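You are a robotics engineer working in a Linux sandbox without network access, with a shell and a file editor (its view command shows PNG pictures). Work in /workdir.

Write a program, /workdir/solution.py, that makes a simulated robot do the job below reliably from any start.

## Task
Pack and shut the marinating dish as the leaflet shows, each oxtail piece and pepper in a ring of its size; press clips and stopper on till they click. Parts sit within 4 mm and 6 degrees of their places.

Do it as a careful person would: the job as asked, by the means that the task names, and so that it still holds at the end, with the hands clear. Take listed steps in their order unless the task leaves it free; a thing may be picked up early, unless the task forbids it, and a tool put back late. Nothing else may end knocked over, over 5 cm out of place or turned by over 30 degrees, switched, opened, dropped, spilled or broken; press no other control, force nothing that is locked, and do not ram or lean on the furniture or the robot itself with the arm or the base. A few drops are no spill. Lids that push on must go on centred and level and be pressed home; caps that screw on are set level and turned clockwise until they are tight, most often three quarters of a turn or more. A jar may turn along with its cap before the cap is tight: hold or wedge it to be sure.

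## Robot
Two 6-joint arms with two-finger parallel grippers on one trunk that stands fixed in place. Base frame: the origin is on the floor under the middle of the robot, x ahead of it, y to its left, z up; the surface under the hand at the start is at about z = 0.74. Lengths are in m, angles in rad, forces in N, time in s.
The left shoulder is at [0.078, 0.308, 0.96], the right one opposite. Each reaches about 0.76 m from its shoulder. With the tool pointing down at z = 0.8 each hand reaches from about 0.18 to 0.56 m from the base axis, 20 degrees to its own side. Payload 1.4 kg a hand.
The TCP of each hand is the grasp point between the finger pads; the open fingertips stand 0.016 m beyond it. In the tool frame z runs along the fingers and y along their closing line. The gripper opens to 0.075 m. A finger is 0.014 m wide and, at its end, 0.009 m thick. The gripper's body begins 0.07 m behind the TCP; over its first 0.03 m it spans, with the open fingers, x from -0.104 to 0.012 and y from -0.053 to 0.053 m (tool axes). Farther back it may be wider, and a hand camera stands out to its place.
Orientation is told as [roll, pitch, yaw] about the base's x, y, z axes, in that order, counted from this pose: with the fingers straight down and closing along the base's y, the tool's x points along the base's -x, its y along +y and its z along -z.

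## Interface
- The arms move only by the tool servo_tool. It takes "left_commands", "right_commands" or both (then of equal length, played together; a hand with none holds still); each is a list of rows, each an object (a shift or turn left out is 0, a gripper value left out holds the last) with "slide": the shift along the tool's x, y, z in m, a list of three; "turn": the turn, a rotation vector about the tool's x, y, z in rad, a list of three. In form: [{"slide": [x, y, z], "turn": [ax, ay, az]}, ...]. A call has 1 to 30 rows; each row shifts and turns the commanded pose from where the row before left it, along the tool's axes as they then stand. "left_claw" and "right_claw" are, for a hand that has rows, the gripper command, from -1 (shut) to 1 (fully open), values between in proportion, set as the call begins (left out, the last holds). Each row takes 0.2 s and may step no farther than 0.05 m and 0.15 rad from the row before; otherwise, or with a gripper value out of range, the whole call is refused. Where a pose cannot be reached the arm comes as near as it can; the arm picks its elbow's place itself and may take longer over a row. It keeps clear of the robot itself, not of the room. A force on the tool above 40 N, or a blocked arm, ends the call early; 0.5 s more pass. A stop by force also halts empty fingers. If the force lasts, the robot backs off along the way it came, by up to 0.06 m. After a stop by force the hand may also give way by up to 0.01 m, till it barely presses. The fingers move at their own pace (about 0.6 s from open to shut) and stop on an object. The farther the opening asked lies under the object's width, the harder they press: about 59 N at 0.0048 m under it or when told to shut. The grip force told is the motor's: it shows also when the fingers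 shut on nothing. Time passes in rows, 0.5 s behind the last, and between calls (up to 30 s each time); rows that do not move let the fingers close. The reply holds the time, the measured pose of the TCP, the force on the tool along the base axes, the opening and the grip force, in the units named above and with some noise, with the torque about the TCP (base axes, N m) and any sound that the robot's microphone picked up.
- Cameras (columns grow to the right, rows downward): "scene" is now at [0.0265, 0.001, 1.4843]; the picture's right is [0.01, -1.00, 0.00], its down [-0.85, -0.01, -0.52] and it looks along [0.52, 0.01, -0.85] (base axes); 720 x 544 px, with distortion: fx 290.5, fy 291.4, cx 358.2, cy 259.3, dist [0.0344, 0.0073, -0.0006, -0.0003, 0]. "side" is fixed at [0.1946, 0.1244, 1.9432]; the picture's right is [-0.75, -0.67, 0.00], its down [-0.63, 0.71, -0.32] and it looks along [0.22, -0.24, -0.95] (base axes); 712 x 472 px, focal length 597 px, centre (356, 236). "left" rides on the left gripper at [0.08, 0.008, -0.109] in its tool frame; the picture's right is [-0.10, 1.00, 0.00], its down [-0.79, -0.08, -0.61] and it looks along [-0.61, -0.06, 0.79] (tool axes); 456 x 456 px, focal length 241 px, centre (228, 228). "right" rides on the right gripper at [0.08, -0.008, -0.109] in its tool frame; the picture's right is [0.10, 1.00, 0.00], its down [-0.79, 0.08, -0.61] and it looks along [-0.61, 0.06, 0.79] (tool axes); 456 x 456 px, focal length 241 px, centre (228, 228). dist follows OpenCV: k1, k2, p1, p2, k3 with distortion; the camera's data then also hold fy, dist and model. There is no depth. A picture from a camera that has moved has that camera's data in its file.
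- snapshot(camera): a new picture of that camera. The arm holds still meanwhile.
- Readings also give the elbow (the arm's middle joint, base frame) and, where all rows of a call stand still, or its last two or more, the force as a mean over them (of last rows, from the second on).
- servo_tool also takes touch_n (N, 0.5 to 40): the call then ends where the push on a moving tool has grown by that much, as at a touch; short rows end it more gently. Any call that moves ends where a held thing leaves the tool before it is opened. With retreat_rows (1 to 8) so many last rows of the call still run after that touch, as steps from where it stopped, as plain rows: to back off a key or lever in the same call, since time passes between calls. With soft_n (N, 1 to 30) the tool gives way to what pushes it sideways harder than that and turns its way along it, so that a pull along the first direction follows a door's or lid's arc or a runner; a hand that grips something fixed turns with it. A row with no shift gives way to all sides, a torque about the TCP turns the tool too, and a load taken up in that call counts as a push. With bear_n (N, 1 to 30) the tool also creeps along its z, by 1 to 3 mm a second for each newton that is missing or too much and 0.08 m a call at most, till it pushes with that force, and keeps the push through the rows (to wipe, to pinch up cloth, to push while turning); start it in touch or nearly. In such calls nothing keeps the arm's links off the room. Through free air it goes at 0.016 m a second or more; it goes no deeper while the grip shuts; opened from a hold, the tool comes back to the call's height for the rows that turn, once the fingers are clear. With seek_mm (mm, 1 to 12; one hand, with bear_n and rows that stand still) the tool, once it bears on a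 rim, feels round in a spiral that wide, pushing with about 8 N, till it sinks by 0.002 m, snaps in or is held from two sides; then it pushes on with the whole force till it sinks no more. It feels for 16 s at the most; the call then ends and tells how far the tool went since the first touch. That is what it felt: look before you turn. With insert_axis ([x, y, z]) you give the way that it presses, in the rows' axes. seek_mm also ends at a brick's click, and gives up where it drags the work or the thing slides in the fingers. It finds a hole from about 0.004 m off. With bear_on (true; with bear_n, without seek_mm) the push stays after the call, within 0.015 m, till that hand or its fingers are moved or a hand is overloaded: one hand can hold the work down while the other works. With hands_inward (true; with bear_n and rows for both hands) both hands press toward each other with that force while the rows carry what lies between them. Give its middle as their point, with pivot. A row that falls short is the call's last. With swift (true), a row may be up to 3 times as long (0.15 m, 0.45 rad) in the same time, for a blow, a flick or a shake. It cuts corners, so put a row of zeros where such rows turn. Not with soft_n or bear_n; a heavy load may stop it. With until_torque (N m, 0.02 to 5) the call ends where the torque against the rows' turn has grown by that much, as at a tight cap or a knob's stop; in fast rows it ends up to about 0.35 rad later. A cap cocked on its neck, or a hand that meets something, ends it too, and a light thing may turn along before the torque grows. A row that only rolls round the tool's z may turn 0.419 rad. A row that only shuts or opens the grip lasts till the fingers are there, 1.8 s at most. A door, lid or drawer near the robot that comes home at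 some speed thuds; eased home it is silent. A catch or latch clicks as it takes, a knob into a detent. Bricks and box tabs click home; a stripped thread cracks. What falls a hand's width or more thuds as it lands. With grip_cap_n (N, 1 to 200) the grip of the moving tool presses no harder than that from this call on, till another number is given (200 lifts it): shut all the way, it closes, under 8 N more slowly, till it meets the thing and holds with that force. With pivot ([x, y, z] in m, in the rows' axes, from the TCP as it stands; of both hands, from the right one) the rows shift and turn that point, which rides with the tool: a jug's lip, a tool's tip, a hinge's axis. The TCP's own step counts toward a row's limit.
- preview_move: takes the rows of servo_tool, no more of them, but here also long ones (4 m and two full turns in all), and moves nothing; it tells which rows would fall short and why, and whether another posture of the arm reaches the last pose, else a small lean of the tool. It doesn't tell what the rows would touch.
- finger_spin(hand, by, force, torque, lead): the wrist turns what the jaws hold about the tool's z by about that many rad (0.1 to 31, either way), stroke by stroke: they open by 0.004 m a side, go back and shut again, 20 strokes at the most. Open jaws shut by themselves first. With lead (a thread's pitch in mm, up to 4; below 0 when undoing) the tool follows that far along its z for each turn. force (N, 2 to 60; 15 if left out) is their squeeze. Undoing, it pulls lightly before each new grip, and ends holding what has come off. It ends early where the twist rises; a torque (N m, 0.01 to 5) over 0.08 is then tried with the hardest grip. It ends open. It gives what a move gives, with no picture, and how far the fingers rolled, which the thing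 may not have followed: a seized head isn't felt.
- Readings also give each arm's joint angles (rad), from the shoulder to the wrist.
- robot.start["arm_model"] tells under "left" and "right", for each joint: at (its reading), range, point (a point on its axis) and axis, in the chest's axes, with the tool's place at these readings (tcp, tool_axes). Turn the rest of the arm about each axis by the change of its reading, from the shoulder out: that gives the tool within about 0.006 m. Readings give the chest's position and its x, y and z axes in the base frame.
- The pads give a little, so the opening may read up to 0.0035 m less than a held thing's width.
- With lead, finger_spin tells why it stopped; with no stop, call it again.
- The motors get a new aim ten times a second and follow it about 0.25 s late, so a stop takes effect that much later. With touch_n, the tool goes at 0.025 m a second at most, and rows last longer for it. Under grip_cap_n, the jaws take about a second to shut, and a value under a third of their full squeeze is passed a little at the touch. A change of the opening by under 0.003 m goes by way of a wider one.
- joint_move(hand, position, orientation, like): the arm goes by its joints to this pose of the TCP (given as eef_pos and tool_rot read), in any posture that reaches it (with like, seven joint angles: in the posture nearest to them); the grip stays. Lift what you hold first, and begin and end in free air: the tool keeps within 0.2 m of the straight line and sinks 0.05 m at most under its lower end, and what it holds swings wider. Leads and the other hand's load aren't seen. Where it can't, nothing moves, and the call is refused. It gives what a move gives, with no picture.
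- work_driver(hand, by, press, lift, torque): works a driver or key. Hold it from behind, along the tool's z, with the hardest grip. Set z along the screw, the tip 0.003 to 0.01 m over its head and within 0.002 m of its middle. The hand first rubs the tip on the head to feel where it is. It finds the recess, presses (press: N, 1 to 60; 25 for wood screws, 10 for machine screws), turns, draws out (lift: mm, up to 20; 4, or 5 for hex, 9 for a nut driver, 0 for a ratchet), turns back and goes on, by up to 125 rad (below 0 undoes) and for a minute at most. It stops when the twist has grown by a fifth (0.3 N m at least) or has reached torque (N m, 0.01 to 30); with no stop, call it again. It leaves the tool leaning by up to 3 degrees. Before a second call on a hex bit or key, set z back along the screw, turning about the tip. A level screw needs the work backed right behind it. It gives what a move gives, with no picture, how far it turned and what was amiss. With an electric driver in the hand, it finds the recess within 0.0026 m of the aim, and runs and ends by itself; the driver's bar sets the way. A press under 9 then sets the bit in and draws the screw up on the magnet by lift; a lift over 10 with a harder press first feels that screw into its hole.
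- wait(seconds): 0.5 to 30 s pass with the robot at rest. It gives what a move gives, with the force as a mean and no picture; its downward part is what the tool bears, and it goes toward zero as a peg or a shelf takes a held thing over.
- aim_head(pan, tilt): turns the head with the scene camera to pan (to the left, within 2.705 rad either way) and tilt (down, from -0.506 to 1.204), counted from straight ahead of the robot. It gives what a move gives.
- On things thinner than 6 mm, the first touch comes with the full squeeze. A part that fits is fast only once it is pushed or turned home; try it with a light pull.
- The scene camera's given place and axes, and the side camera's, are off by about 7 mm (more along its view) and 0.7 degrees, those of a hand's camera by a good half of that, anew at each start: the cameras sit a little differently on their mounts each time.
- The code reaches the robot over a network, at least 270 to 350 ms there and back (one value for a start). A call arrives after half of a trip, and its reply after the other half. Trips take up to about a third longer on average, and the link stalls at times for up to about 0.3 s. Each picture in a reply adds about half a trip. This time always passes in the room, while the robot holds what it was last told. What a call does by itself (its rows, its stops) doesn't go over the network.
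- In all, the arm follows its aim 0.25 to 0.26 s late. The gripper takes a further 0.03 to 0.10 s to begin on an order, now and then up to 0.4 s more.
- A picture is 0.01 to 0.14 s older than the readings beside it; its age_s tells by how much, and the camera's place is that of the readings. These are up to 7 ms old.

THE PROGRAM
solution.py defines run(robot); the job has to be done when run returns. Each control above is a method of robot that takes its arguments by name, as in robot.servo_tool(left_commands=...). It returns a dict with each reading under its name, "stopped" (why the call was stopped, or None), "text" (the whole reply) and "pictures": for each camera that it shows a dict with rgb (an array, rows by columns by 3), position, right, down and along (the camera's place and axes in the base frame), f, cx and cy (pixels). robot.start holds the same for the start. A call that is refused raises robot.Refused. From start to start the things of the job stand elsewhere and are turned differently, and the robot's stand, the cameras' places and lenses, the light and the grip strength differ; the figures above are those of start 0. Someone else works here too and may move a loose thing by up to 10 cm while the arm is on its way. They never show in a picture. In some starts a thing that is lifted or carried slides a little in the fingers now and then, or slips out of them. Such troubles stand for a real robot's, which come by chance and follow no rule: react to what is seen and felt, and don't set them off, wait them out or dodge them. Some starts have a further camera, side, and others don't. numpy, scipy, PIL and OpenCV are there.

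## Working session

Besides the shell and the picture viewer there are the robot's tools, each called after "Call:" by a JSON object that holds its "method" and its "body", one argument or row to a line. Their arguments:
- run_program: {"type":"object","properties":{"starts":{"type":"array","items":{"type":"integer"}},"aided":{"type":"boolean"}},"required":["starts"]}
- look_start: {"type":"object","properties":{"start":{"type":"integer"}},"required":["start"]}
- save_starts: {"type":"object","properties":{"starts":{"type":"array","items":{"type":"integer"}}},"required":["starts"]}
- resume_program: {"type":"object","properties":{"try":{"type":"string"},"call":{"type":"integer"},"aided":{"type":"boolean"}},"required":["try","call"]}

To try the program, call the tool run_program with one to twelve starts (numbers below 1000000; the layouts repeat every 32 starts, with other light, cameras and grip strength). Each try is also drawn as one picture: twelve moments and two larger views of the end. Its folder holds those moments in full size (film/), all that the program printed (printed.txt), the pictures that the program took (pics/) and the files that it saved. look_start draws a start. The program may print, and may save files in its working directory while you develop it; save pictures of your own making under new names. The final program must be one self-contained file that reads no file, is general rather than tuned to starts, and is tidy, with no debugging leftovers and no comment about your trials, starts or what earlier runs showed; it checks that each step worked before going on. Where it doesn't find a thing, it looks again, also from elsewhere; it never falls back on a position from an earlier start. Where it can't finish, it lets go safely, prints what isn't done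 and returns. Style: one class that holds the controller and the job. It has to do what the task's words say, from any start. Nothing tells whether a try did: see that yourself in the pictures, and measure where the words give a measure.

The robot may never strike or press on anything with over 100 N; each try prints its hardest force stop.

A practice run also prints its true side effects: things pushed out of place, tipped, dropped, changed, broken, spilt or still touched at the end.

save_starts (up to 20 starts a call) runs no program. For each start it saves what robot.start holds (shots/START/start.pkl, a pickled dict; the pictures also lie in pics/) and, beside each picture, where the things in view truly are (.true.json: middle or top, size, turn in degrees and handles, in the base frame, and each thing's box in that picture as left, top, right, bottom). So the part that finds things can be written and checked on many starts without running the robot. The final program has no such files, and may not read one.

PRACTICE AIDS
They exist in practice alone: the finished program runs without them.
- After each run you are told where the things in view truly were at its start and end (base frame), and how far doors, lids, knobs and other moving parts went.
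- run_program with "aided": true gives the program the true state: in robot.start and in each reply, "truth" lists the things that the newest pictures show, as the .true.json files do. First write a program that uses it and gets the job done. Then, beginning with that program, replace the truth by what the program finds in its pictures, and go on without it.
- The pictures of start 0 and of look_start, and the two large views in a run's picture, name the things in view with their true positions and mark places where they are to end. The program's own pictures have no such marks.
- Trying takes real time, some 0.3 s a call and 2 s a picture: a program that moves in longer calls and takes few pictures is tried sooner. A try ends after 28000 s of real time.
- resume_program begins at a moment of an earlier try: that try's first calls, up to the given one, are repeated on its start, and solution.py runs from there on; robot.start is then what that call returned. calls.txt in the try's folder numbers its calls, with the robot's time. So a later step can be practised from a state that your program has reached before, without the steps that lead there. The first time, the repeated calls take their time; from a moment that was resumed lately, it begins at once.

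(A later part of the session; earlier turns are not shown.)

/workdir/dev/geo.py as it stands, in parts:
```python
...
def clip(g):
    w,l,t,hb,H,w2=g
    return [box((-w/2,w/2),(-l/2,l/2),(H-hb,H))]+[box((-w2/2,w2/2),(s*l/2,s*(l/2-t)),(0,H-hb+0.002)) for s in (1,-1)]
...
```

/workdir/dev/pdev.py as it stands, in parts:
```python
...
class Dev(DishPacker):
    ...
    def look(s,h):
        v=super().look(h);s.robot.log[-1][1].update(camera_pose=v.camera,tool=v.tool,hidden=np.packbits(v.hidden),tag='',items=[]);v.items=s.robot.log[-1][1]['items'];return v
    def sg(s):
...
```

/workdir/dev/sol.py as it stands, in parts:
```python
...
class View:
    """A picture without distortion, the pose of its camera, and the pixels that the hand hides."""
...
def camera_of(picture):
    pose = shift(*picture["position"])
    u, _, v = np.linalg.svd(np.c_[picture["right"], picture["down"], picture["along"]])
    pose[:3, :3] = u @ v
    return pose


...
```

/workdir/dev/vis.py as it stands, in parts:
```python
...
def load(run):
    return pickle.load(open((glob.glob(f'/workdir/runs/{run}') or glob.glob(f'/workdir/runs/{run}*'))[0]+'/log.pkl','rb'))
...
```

View /workdir/dev/img/m.png

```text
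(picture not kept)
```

```bash
cd /workdir/dev; cat src/c_robot.py
```

```text
# ---------------------------------------------------------------- the controller and the job

@dataclass(eq=False)
class Thing:
    kind: Kind
    pose: np.ndarray
    size: float = 0.0               # of its patch, as long as a hand's camera has not told its kind
    seat: "Site" = None             # where it is in the dish, once it is there
    tries: int = 0                  # how often it was put there

    def blocks(self):
        return [Block(self.pose @ shift(x * MM, y * MM, (low + high) / 2 * MM),
                      np.array([half_x, half_y, (high - low) / 2]) * MM, corner * MM)
                for x, y, half_x, half_y, low, high, corner in self.kind.bulk]

    def distance(self, pose):
        return min(block.distance(pose[:3, 3]) for block in self.blocks())

    def hull(self):
        """Points round its bulk, in its own frame."""
        solids = [lathe((half_x, low), (half_x, high), stretch=half_y / half_x)[::2] if corner
                  else box(x, y, half_x, half_y, low, high)
                  for x, y, half_x, half_y, low, high, corner in self.kind.bulk]
        if self.kind in (RACK, LID):
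            solids += [np.linspace(solids[0][a], solids[0][b], 9) for a, b in ((0, 2), (2, 6), (6, 4), (4, 0))]
        return np.vstack(solids)


@dataclass(eq=False)
class Site:
    """A place to put a thing: on a host that it moves with, or on the table."""
    host: Thing
    offset: np.ndarray
    depth: float = 0.0              # how far the thing sinks in, from where it could first touch
    final: bool = False

    def pose(self):
        return self.host.pose @ self.offset if self.host else self.offset


@dataclass
class Carry:
    cost: float
    thing: Thing = None
    site: Site = None
    hand: str = None
    grip: Grip = None
    facing: float = 0.0             # the hand's turn on the thing
    tilt: float = 0.0               # its lean, fingers forward
    spin: float = 0.0               # the thing's turn on the site
    slide: np.ndarray = None        # where the dish is first dragged to, by this thing

    def grasp(self, shut=False):
        return self.grip.tool(self.facing, self.tilt, shut)


@dataclass
class Arm:
    aim: np.ndarray = None          # the commanded pose
    read: np.ndarray = None         # the pose that the motors have
    offsets: list = field(default_factory=list)     # of the told pose against the told place of the camera
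    swing: float = 0.0              # the last reading of the first joint
    slack: float = 0.0              # where in its play that joint lies, from -1 to 1
    errors: np.ndarray = field(default_factory=lambda: USUAL_ERRORS.copy())
    calibrated: bool = False
    parked: bool = False
    holds: Thing = None             # its pose stays the one that it was taken from
    in_hand: np.ndarray = None      # the held thing in the tool's frame
    as_taken: np.ndarray = None     # the same, before it could slide
    held_gap: float = 0.0
    askew: float = 0.0              # by how much it may still turn in the jaws


# An arm's errors: six joint offsets, a step of its base, a step of its camera, and the play of its first joint.
USUAL_ERRORS = np.r_[0, 0, 0, 0.02, np.zeros(14), 0.002]
ERROR_SPREAD = np.r_[0.012, 0.015, 0.015, 0.05, 0.04, 0.05, [0.012] * 3, 0.012, 0.015, 0.001,
                     [0.006] * 3, [0.007] * 3, 0.001]
OPEN_TIPS = np.array([[6.8, -39, 13.5], [6.8, 39, 13.5]]) * MM
YAWS = np.arange(24) * 15 * DEG
TILTS = np.array([-30, -22, -15, -8, 0, 8, 16, 23, 30, 36, 42, 48, 54]) * DEG
SPINS = turn(2, YAWS)
EASY = 6.0          # a carry that costs more is weighed against two easier ones
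PATIENCE = 18       # setbacks without progress before the job is given up; other such moves count by half
SLIDES = [(r * math.cos(a), r * math.sin(a), yaw * DEG)
          for r in (0.025, 0.042, 0.075) for a in YAWS[::2] for yaw in (0, -10, 10)]
NUDGES = np.array([(0, 0), (0, 0), (1, 2), (-1, -2), (-1.5, 3.5), (1.5, -3.5)]) * MM     # tried in turn round a seat
TRUNK_ROOM = np.array([(-100, -10, 8, 25), (-90, 0, 3, 50)]) * MM    # its outline is known to about a centimetre
LEVEL = [0.01, 0.01, 1e-4, 1e-4, 1e-4, 0.1]     # how far a thing that lies flat may be from a guess at its pose
GAZES = [{"pan": -0.12, "tilt": 1.0}, {"pan": 0.05, "tilt": 0.95}, {"pan": -0.3, "tilt": 1.05}]
AROUND = [(x, y) for x in (-1, 0, 1) for y in (-1, 0, 1) if x or y]
HOVER = 0.045
RELEASE = 0.011     # by how much the jaws open to let go
CLEAR = 0.001       # a thing is let go this far over its ground: in touch, it would be pushed aside
WALL = 0.0045       # the height of the rack's rings
STICTION = 0.0015   # by how much the first joint trails its command
TREMOR = np.array([0.006, 0.016, -0.014, 0.015, 0.012, 0.008])      # of the six joints, at its start
FADING = np.r_[np.linspace(1, 0.2, 10) * (-1) ** np.arange(10), 0]


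class Setback(Exception):
    """A move did not go as planned; the step starts over with a fresh look. Things named after the message are lost."""


def camera_of(picture):
    pose = shift(*picture["position"])
    u, _, v = np.linalg.svd(np.c_[picture["right"], picture["down"], picture["along"]])
    pose[:3, :3] = u @ v
    return pose


def adjoint(pose):
    """Turns a small step in the axes of pose into the same step in the axes that pose is given in."""
    axes, (x, y, z) = pose[:3, :3], pose[:3, 3]
    return np.block([[axes, np.array([[0, -z, y], [z, 0, -x], [-y, x, 0]]) @ axes], [np.zeros((3, 3)), axes]])


class DishPacker:
    def __init__(self, robot):
        self.robot = robot
        self.state = dict(robot.start)
        self.arms = {hand: Arm() for hand in SIDE}
        for hand, arm in self.arms.items():
            self.take_reading(hand, robot.start["pictures"][hand])
            arm.aim = arm.read
        self.gazes = -1                 # the head tries one after the other till it sees the dish
        self.things = []
        self.leaflets = []
        self.flanks = []
        self.heard = ""                 # since the last part was led to its catch
        self.latched = 0                # how many parts have clicked and not popped off again
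        self.shunned = []               # (hand, pose) where a move went wrong
        self.ghosts = []                # things that were not where they seemed to be
        self.daring = 0.0               # by how much the margin round the gripper is cut for want of room
        self.stirred = False            # whether a hand has been in the dish since its food was last looked over
        self.finishing = False          # whether the rack has been full
        self.centrings = 0              # how often it was shifted since
        self.slid = np.eye(4)           # the dish's pose, counted from where it stood

    # ------------------------------------------------------------ where the hands truly are

    def call(self, name, **arguments):
        reply = getattr(self.robot, name)(**arguments)
        self.state.update(reply)
        heard = str(reply.get("heard", ""))
        self.heard, self.latched = self.heard + heard, self.latched + heard.count("snap") - heard.count("pop")
        for hand in SIDE:
            self.take_reading(hand, reply.get("pictures", {}).get(hand))
        return reply

    def take_reading(self, hand, picture):
        """Note the pose that the motors have; the told pose is off by a steady amount, the camera's place is not."""
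        arm, (roll, pitch, yaw) = self.arms[hand], self.state[hand + "_tool_rot"]
        place, axes = shift(*self.state[hand + "_eef_pos"]), turn(2, yaw) @ turn(1, pitch) @ turn(0, roll) @ DOWN
        if picture:
            arm.read = camera_of(picture) @ np.linalg.inv(MOUNT[hand])
            arm.offsets.append(between(place, arm.read @ axes.T))
        else:
            arm.read = place @ step(np.median(arm.offsets, 0)) @ axes
        swing = inverse(hand, arm.read)[0]
        if abs(swing - arm.swing) > 0.0004:
            arm.slack, arm.swing = np.clip(arm.slack - (swing - arm.swing) / USUAL_ERRORS[18], -1, 1), swing

    def reading(self, hand):
        return self.arms[hand].read

    def gap(self, hand):
        return self.state[hand + "_finger_gap"]

    @staticmethod
    def base(hand, errors):
        return shift(*SHOULDER[hand]) @ step(errors[6:12]) @ shift(*-SHOULDER[hand])

    def true_tool(self, hand, q, slack, errors):
        return self.base(hand, errors) @ forward(hand, q + errors[:6] + np.eye(6)[0] * slack * errors[18])

    def tool(self, hand):
        arm = self.arms[hand]
        return self.true_tool(hand, inverse(hand, self.reading(hand)), arm.slack, arm.errors)

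    def joints(self, hand, poses):
        """The joint readings at which the tool truly has these poses."""
        arm = self.arms[hand]
        q = inverse(hand, np.linalg.inv(self.base(hand, arm.errors)) @ poses)
        return q - arm.errors[:6] - np.eye(6)[0] * arm.slack * arm.errors[18]

    def strain(self, hand, poses, spare=1.0):
        """A cost that grows toward the joints' limits and is infinite where the poses are out of reach."""
        q = self.joints(hand, poses)
        room = np.minimum(q - LOWEST, HIGHEST - q).min(-1) - 0.07 * spare
        bend = q[..., 2] + min(self.arms[hand].errors[2], 0) - CRANK
        stretch = 2.5 * np.exp(-np.maximum(bend - 0.35, 0) / 0.16) + 50 * np.maximum(0.35 - bend, 0)
        return np.where((room < 0) | (bend < 0.05 + 0.2 * spare), np.inf, np.exp(-np.abs(room) / 0.1) + stretch)

    def blindness(self, hand, poses):
        """How much the trunk is in the way of the hand's camera at these poses, from 0 to 1."""
        cameras = np.linalg.inv(self.base(hand, self.arms[hand].errors)) @ poses @ MOUNT[hand]
        return np.clip((0.168 - cameras[..., 0, 3]) / 0.03, 0, 1)

    def shunning(self, hand, poses):
        """How many moves have gone wrong in poses like these."""
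        count = np.zeros(poses.shape[:-2])
        for failed in (pose for who, pose in self.shunned if who == hand):
            near = np.linalg.norm(poses[..., :2, 3] - failed[:2, 3], axis=-1) < 0.04
            count += near * np.exp(((poses[..., :3, :3] * failed[:3, :3]).sum((-1, -2)) - 3) / 0.1)
        return count

    def room(self, hand, poses, gap, without=(), load=None, enough=0.05):
        """How far the gripper at these poses, with the points of its load, keeps from everything else."""
        own = GRIPPER + GRIPPER_OPENS * gap
        points = spread_over(poses, own if load is None else np.vstack([own, load]))
        blocks = [block for thing in self.things if thing not in without for block in thing.blocks()]
        least = clearance(points, self.leaflets + self.flanks + blocks, enough)
        near = poses[:, 0, 3] < 0.36
        if near.any():
            x, y, z = np.moveaxis(spread_over(forward(hand, self.joints(hand, poses[near]).T), own), -1, 0)
            post = np.hypot(x - SHOULDER[hand][0], y - SHOULDER[hand][1]) - 0.072
            beam = np.maximum.reduce([x - 0.16, z - 0.855, np.minimum(0.797 - z, x - 0.135), np.abs(y) - 0.44])
            trunk = np.interp(np.minimum(post, beam).min(1), *TRUNK_ROOM)
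            least[near] = np.minimum.reduce([least[near], trunk, -self.crowding(hand, poses[near], gap)])
        return least + self.daring

    def crowding(self, hand, poses, gap):
        """How far the fingers at these poses reach into the trunk's beam, which overhangs the table's near edge."""
        edges = np.vstack([(FINGER_EDGE + (0, gap / 2, 0)) * (1, side, 1) for side in (1, -1)])
        x, y, z = np.moveaxis(spread_over(forward(hand, self.joints(hand, poses).T), edges), -1, 0)
        return np.where((z > 0.795) & (z < 0.858) & (np.abs(y) < 0.44), 0.162 - x, -1).max(1)

    def skirting(self, hand, poses, gap):
        """These poses, each moved forward as far as it takes to pass the beam."""
        needs = np.clip(self.crowding(hand, poses, gap) + 0.006, 0, 0.03)
        return np.array([shift(need) @ pose for need, pose in zip(needs, poses)])

    # ------------------------------------------------------------ moving

    def drive(self, hand, aims, rest=1, gap=None, **options):
        """Command these poses, one a row, then rest; False if the move was cut short."""
        arm = self.arms[hand]
        twists = [between(a, b) for a, b in zip([arm.aim] + aims, aims)]
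        rows = [{"slide": t[:3].tolist(), "turn": t[3:].tolist()} for t in twists] + [{}] * rest
        if gap is not None:
            options[hand + "_claw"] = float(np.clip(2 * gap / WIDEST - 1, -1, 1))
        for first in range(0, len(rows), 30):
            reply = self.call("servo_tool", **{hand + "_commands": rows[first:first + 30]}, **options)
            if reply["stopped"] or "out of reach" in reply["text"] or "would meet" in reply["text"]:
                arm.aim = self.reading(hand)
                return False
        arm.aim = aims[-1] if aims else arm.aim
        return True

    def lag(self, hand):
        return inverse(hand, self.arms[hand].aim) - inverse(hand, self.reading(hand))

    def catch_up(self, hand):
        """In free air the arm is close to its command; if it seems not to be, the command was lost track of."""
        arm = self.arms[hand]
        lost = np.linalg.norm(between(arm.aim, arm.read)[:3]) > 0.016
        arm.aim = arm.read if lost else arm.aim
        return lost

    def glide(self, hand, poses, pace=0.035, end_lag=None, **options):
        """Lead the tool through these poses, starting and ending gently; pace is the longest row."""
        arm = self.arms[hand]
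        now = inverse(hand, self.reading(hand))
        path = np.vstack([now, self.joints(hand, np.array(poses))])
        lag = self.lag(hand)
        swing = path[-1, 0] - now[0]
        if abs(swing) > 0.0008 and end_lag is None:
            lag[0] = math.copysign(max(STICTION, lag[0] * np.sign(swing)), swing)
        change = 0 if end_lag is None else end_lag - lag
        marks = [forward(hand, q) for q in path]
        hops = np.array([between(a, b) for a, b in zip(marks, marks[1:])])
        rows = np.maximum(np.linalg.norm(hops[:, :3], axis=1) / pace, np.linalg.norm(hops[:, 3:], axis=1) / 0.125)
        rows = np.r_[0, np.cumsum(rows + 1e-6)]
        count = math.ceil(rows[-1] + 1.5 * min(rows[-1], 1.5) + np.abs(change).sum() / 0.05)
        speed = np.minimum(np.minimum(np.arange(count), np.arange(count)[::-1]) * 0.35 + 0.3, 1)
        share = np.cumsum(speed) / speed.sum()
        aims = [np.array([np.interp(s * rows[-1], rows, column) for column in path.T]) + lag + change * s
                for s in share]
        arm.parked = False
        return self.drive(hand, [forward(hand, q) for q in aims], **options)

    def straight(self, hand, goal, pace=0.02, **options):
        start = self.tool(hand)
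        twist = between(start, goal)
        count = int(np.linalg.norm(twist[:3]) / 0.01) + 1
        poses = np.array([start @ step(twist * (k + 1) / count) for k in range(count)])
        return self.glide(hand, self.skirting(hand, poses, self.gap(hand)), pace, **options)

    def lower(self, hand, goal, heights, **options):
        """Sink slowly to these heights over the goal; each stage takes out the miss of the one before."""
        for height in heights:
            if not self.straight(hand, shift(z=height) @ goal, 0.007, **options):
                raise Setback("the " + hand + " hand met something on its way down")
        return self.height(hand, goal)

    def height(self, hand, goal):
        return self.tool(hand)[2, 3] - goal[2, 3]

    def tremble(self, hand, goal, lag):
        """Aim at a goal close by with a tremor that dies away: it frees the joints from their friction."""
        aim = self.joints(hand, goal) + lag
        self.drive(hand, [forward(hand, aim + TREMOR * share) for share in FADING], 0)
        self.arms[hand].slack = 0.0

    def home_in(self, hand, goal, lag, close=0.0008):
        """Bring the tool to a goal close by as exactly as can be; return the lag that the joints have there."""
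        lags, self.arms[hand].slack = [], 0.0
        while not lags or len(lags) < 4 and apart(self.tool(hand), goal) > close:
            self.tremble(hand, goal, np.mean(lags, 0) if lags else lag)
            lags.append(self.lag(hand))
        return np.mean(lags, 0)

    def touch_down(self, hand, goal, start=0.011):
        """Sink in small steps from that far over the goal till the held thing rests; ease off, return that height."""
        if self.height(hand, goal) > start + 0.008:
            self.lower(hand, goal, (start + 0.002,))
        lag = self.home_in(hand, shift(z=start) @ goal, self.lag(hand), 0.0014)
        for height in np.arange(start - 0.0035, -0.014, -0.0035):
            self.tremble(hand, shift(z=height) @ goal, lag)
            if self.height(hand, goal) > height + 0.0018:
                break
        height = self.height(hand, goal)
        self.home_in(hand, shift(z=height + CLEAR) @ goal, lag)
        return height

    def lead(self, hand, aims):
        """Move the joints' aims evenly to the first of these, and on through the others."""
        start = inverse(hand, self.arms[hand].aim)
        aims = np.vstack([np.linspace(start, aims[0], 3 + int(np.abs(aims[0] - start).sum() / 0.07))[1:-1], aims])
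        self.drive(hand, [forward(hand, aim) for aim in aims], 2)

    def push(self, hand, goal, lag, force, sway=0.0):
        """Bear down on what the tool has met over the goal, while a sideways force goes once round; then let up."""
        q, forces = self.joints(hand, shift(z=self.height(hand, goal)) @ goal), [(0, 0, -force)]
        if sway:
            forces = [(sway * math.cos(a), sway * math.sin(a), -force) for a in np.arange(13) * 36 * DEG] + forces
        self.lead(hand, q + lag + np.array(forces) @ give(hand, q).T)
        self.glide(hand, [self.tool(hand)], end_lag=lag)
        return self.height(hand, goal)

    def travel(self, hand, goal, gap=None):
        """Go to the goal through free air, in an arc about the shoulder that keeps a load level."""
        arm = self.arms[hand]

        def polar(pose):
            x, y, _ = pose[:3, 3] - SHOULDER[hand]
            yaw, pitch, roll = Rotation.from_matrix((pose @ DOWN)[:3, :3]).as_euler("ZYX")
            return np.array([math.atan2(y, x), math.hypot(x, y), pose[2, 3], wrap(yaw - math.atan2(y, x)), pitch, roll])

        def poses_through(keys):
            keys = np.vstack([np.linspace(a, b, 2 + int(np.abs((b - a) * (25, 70, 70, 9, 9, 9)).max()))[1:]
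                              for a, b in zip(keys, keys[1:])])
            poses = turn(2, keys[:, 0] + keys[:, 3]) @ turn(1, keys[:, 4]) @ turn(0, keys[:, 5]) @ DOWN
            poses[:, :2, 3] = SHOULDER[hand][:2] + keys[:, 1:2] * np.c_[np.cos(keys[:, 0]), np.sin(keys[:, 0])]
            poses[:, 2, 3] = keys[:, 2]
            return poses

        def raised(key, height, radius):
            top = np.r_[key[0], np.clip(key[1], 0.3, radius), max(key[2], height), key[3:]]
            return [key, key + (top - key) * (0, 0.15, 0.6, 0, 0, 0), top]

        self.catch_up(hand)
        first, last = polar(self.tool(hand)), polar(goal)
        load = apply(arm.in_hand, arm.holds.hull()) if arm.holds else None
        width = max(self.gap(hand), gap or 0)
        routes = [poses_through([first, last])]
        routes += [poses_through(raised(first, height, radius) + raised(last, height, radius)[::-1])
                   for radius in (0.7, 0.5, 0.44, 0.38, 0.32) for height in (0.86, 0.89, 0.93)]
        by_joints = np.linspace(*self.joints(hand, np.array([self.tool(hand), goal])), 30)[1:]
        routes.append(np.array([self.true_tool(hand, q, arm.slack, arm.errors) for q in by_joints]))
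        ends = self.room(hand, np.array([self.tool(hand), goal]), width, [arm.holds], load)
        best, most, hardest = None, -np.inf, self.strain(hand, np.array([self.tool(hand), goal]), 0.0).max() + 3
        for poses in routes:
            if (self.strain(hand, poses[1:-1], 0.0) < hardest).all():
                away = [np.linalg.norm(poses[:, :3, 3] - end[:3, 3], axis=1) for end in (self.tool(hand), goal)]
                wanted = np.minimum(np.minimum(ends[0] + 0.15 * away[0], ends[1] + 0.15 * away[1]) - 0.003, 0.024)
                spare = (self.room(hand, poses, width, [arm.holds], load) - wanted).min()
                if spare > most:
                    best, most = poses, spare
                if spare > 0:
                    break
        if best is None or most < -0.012:
            self.shunned.append((hand, goal))
            raise Setback("no free way for the " + hand + " hand")
        if not self.glide(hand, best, 0.03 if arm.holds else 0.042, end_lag=0, gap=gap):
            raise Setback("the " + hand + " hand was stopped on its way")
        if self.catch_up(hand):
            self.straight(hand, goal, end_lag=0)

    def park(self, hand):
        if not self.arms[hand].parked:
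            self.travel(hand, upright(*SHOULDER[hand], -SIDE[hand] * 95 * DEG) @ shift(0.3) @ DOWN)
            self.arms[hand].parked = True

    # ------------------------------------------------------------ looking with a hand

    def look(self, hand):
        arm = self.arms[hand]
        picture = self.call("snapshot", camera=hand)["pictures"][hand]
        view = View(picture, None)
        view.joints, view.slack, view.tool = inverse(hand, arm.read), arm.slack, self.tool(hand)
        view.camera = view.tool @ MOUNT[hand] @ step(arm.errors[12:18])
        for side in (1, -1):
            finger = apply(view.tool, (FINGER + (0, self.gap(hand) / 2, 0)) * (1, side, 1))
            view.hide(finger[:8])
            view.hide(finger[4:])
        view.hidden[285:] = 1
        return view

    def viewpoints(self, hand, points, margin=0.03):
        """Tool poses from which the camera sees these points, and a cost for each."""
        arm = self.arms[hand]
        middle = points.mean(0)
        mount = MOUNT[hand] @ step(arm.errors[12:18])
        x, y, _ = middle - SHOULDER[hand]
        yaw, tilt, roll, distance = (a.ravel() for a in np.meshgrid(
            np.arange(-105, 106, 15) * DEG, np.arange(-25, 36, 12) * DEG, np.array([-18, 0, 18]) * DEG,
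            [0.17, 0.21, 0.25, 0.30, 0.36]))
        poses = turn(2, math.atan2(y, x) + yaw) @ turn(1, -tilt) @ turn(0, roll) @ DOWN
        ray = mount[:3, :3] @ (0, -0.44, 0.9)
        poses[:, :3, 3] = middle - (poses[:, :3, :3] @ (mount[:3, 3] + ray * distance[:, None])[..., None])[..., 0]
        cameras = poses @ mount
        local = (points - cameras[:, None, :3, 3]) @ cameras[:, :3, :3]
        right, down = local[..., 0] / local[..., 2], local[..., 1] / local[..., 2]
        in_view = ((np.abs(right) < 0.88) & (down > -0.88) & (down < -0.17) & (local[..., 2] > 0)).mean(1)
        slant = np.arccos(np.clip((cameras[:, 2, 3] - middle[2]) / distance, -1, 1))
        steep = 20 * DEG if np.ptp(points, axis=0).max() < 0.1 else 40 * DEG
        cost = 4 * (1 - in_view) + (slant / steep) ** 2 + distance / 0.12 + self.strain(hand, poses)
        cost += 5 * self.screened(cameras, middle)
        keep = np.argsort(cost)[:min(500, np.isfinite(cost).sum())]
        if len(keep):
            load = apply(arm.in_hand, arm.holds.hull()) if arm.holds else None
            keep = keep[self.room(hand, poses[keep], WIDEST, [arm.holds], load) > margin]
        if not len(keep):
            raise Setback("no place to look from")
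        return poses[keep], cost[keep]

    def go_and_look(self, hand, points, unlike=(), margin=0.03, near=None):
        """Take a picture of these points, from a posture unlike those of the given views and near the given pose."""
        poses, cost = self.viewpoints(hand, points, margin)
        q = self.joints(hand, poses)
        weight, near = (0.3, self.tool(hand)) if near is None else (1.0, near)
        cost = cost + weight * np.abs(q - self.joints(hand, near)).max(1)
        for view in unlike:
            cost = cost + 4 * np.exp(-np.linalg.norm((q - view.joints) * (2, 1, 1, 1.5, 2, 1), axis=1) ** 2 / 1.2)
        cost = cost + 3 * self.shunning(hand, poses)
        self.travel(hand, poses[cost.argmin()], None if self.arms[hand].holds else WIDEST)
        return self.look(hand)

    # ------------------------------------------------------------ learning an arm's errors

    def learn(self, hand, landmark, sights, tips):
        """Solve for the arm's errors from its sights of the landmark and of the fingertips."""
        arm = self.arms[hand]

        def misses(x):
            mount = MOUNT[hand] @ step(x[12:18])
            out = [(x[:19] - USUAL_ERRORS) / ERROR_SPREAD, x[19:] / (0.002, 0.002, 0.0005, 0.001, 0.001, 0.01)]
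            for q, slack, seen, whiten in sights:
                out.append(whiten @ between(self.true_tool(hand, q, slack, x) @ mount @ seen, landmark @ step(x[19:])))
            if tips is not None:
                local = apply(np.linalg.inv(mount), OPEN_TIPS)
                out.append((local[:, :2] / local[:, 2:] - tips).ravel() / 0.003)
            return np.concatenate(out)

        x = least_squares(misses, np.r_[arm.errors, np.zeros(6)], x_scale=0.01, loss="soft_l1", f_scale=2.5,
                          ftol=1e-4, max_nfev=12).x
        arm.errors = x[:19]
        return landmark @ step(x[19:])

    def rack_from_head(self):
        view, rack = self.survey(), self.one(RACK)
        guess = search(RACK, view, rack.pose, 0.03, np.arange(-6, 7, 2) * DEG, 0.002)
        return fit(RACK, view, guess, LEVEL, (3, 2, 2)).pose

    def calibrate(self, hand):
        """Look at the rack in several postures and at the fingertips, to learn where hand and camera truly are."""
        arm, before, rack = self.arms[hand], self.rack_from_head(), self.one(RACK)
        landmark, looks = rack.pose if rack.seat else before, self.guise(rack, alone=True)
        arm.errors, pose = USUAL_ERRORS.copy(), landmark
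        views, sights, tips = [], [], None
        while len(sights) < 6:
            if len(views) - len(sights) >= 4:
                raise Setback("the " + hand + " camera cannot make out the rack")
            corners = apply(pose, box(0, 0, 105, 65, PLATE, PLATE))
            view = self.go_and_look(hand, corners, views, 0.03 if len(sights) > 1 else 0.045)
            views.append(view)
            guess = search(self.guise(rack), view, pose, 0.05, np.arange(-12, 13, 3) * DEG, 0.005)
            spread = [0.02, 0.02, 0.02, 0.07, 0.07, 0.1]
            guess = fit(self.guise(rack), view, guess, spread, (12, 10, 8, 5, 3)).pose
            sight = fit(looks, view, guess, spread, (5, 3, 2, 2))
            if sight.support < (0.45 if sight.holes >= 8 else 0.8):
                continue
            seen = np.linalg.solve(view.camera, sight.pose)
            wobble = adjoint(np.linalg.inv(seen)) * np.repeat([0.4 * MM, 0.12 * DEG], 3)
            spread = np.linalg.inv(sight.weight + np.eye(6)) + wobble @ wobble.T
            sights.append((view.joints, view.slack, seen, np.linalg.cholesky(np.linalg.inv(spread)).T))
            if len(sights) >= 5 and (pixels := fingertips([v.rgb for v in views])) is not None:
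                tips = (pixels - view.centre) / view.focal
            pose = self.learn(hand, landmark, sights, tips)
        moved = between(before, self.rack_from_head())
        if np.linalg.norm(moved[:2]) > 0.004 or abs(moved[5]) > 2 * DEG:
            arm.errors = USUAL_ERRORS.copy()
            raise Setback("the rack was moved while the " + hand + " hand looked at it")
        arm.calibrated = True
```

```bash
cd /workdir/dev; cat > /tmp/col.py <<'E'
exec(open('sol.py').read());exec(open('wrap.py').read())
import pickle
L=pickle.load(open('/workdir/runs/050_start133/log.pkl','rb'));rows=[]
for k in (222,263,379):
    n,kw,r=L[k];cam,p=list(r['pictures'].items())[0];im=cv2.imdecode(p['rgb'],1)
    v=View(dict(p,rgb=im),kw.get('camera_pose') if cam!='scene' else camera_of(p))
    R,G,B=v.hues;red=R-2*G+B
    m=np.dstack([np.clip(red*800,0,255),np.clip(-red*800,0,255),((red>.1)&(B-G>-.16))*255]).astype(np.uint8)
    if cam=='scene': sl=np.s_[150:390,60:620];z=lambda a:cv2.resize(a[sl],None,fx=1368/560,fy=1368/560);top=np.vstack([z(v.rgb)[::2,::2].repeat(1,0),z(m)[::2,::2]]);big=(z(v.rgb),z(m))
    else: rows+=[v.rgb,m]
a=np.hstack([cv2.resize(x,(684,293)) for x in big]);b=np.hstack([cv2.resize(x,(342,342)) for x in rows])
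cv2.imwrite('img/m.png',np.vstack([big[1],b])[...,::-1])
E
PYTHONPATH=.:$PYTHONPATH python /tmp/col.py
```

```text
(no output)
```

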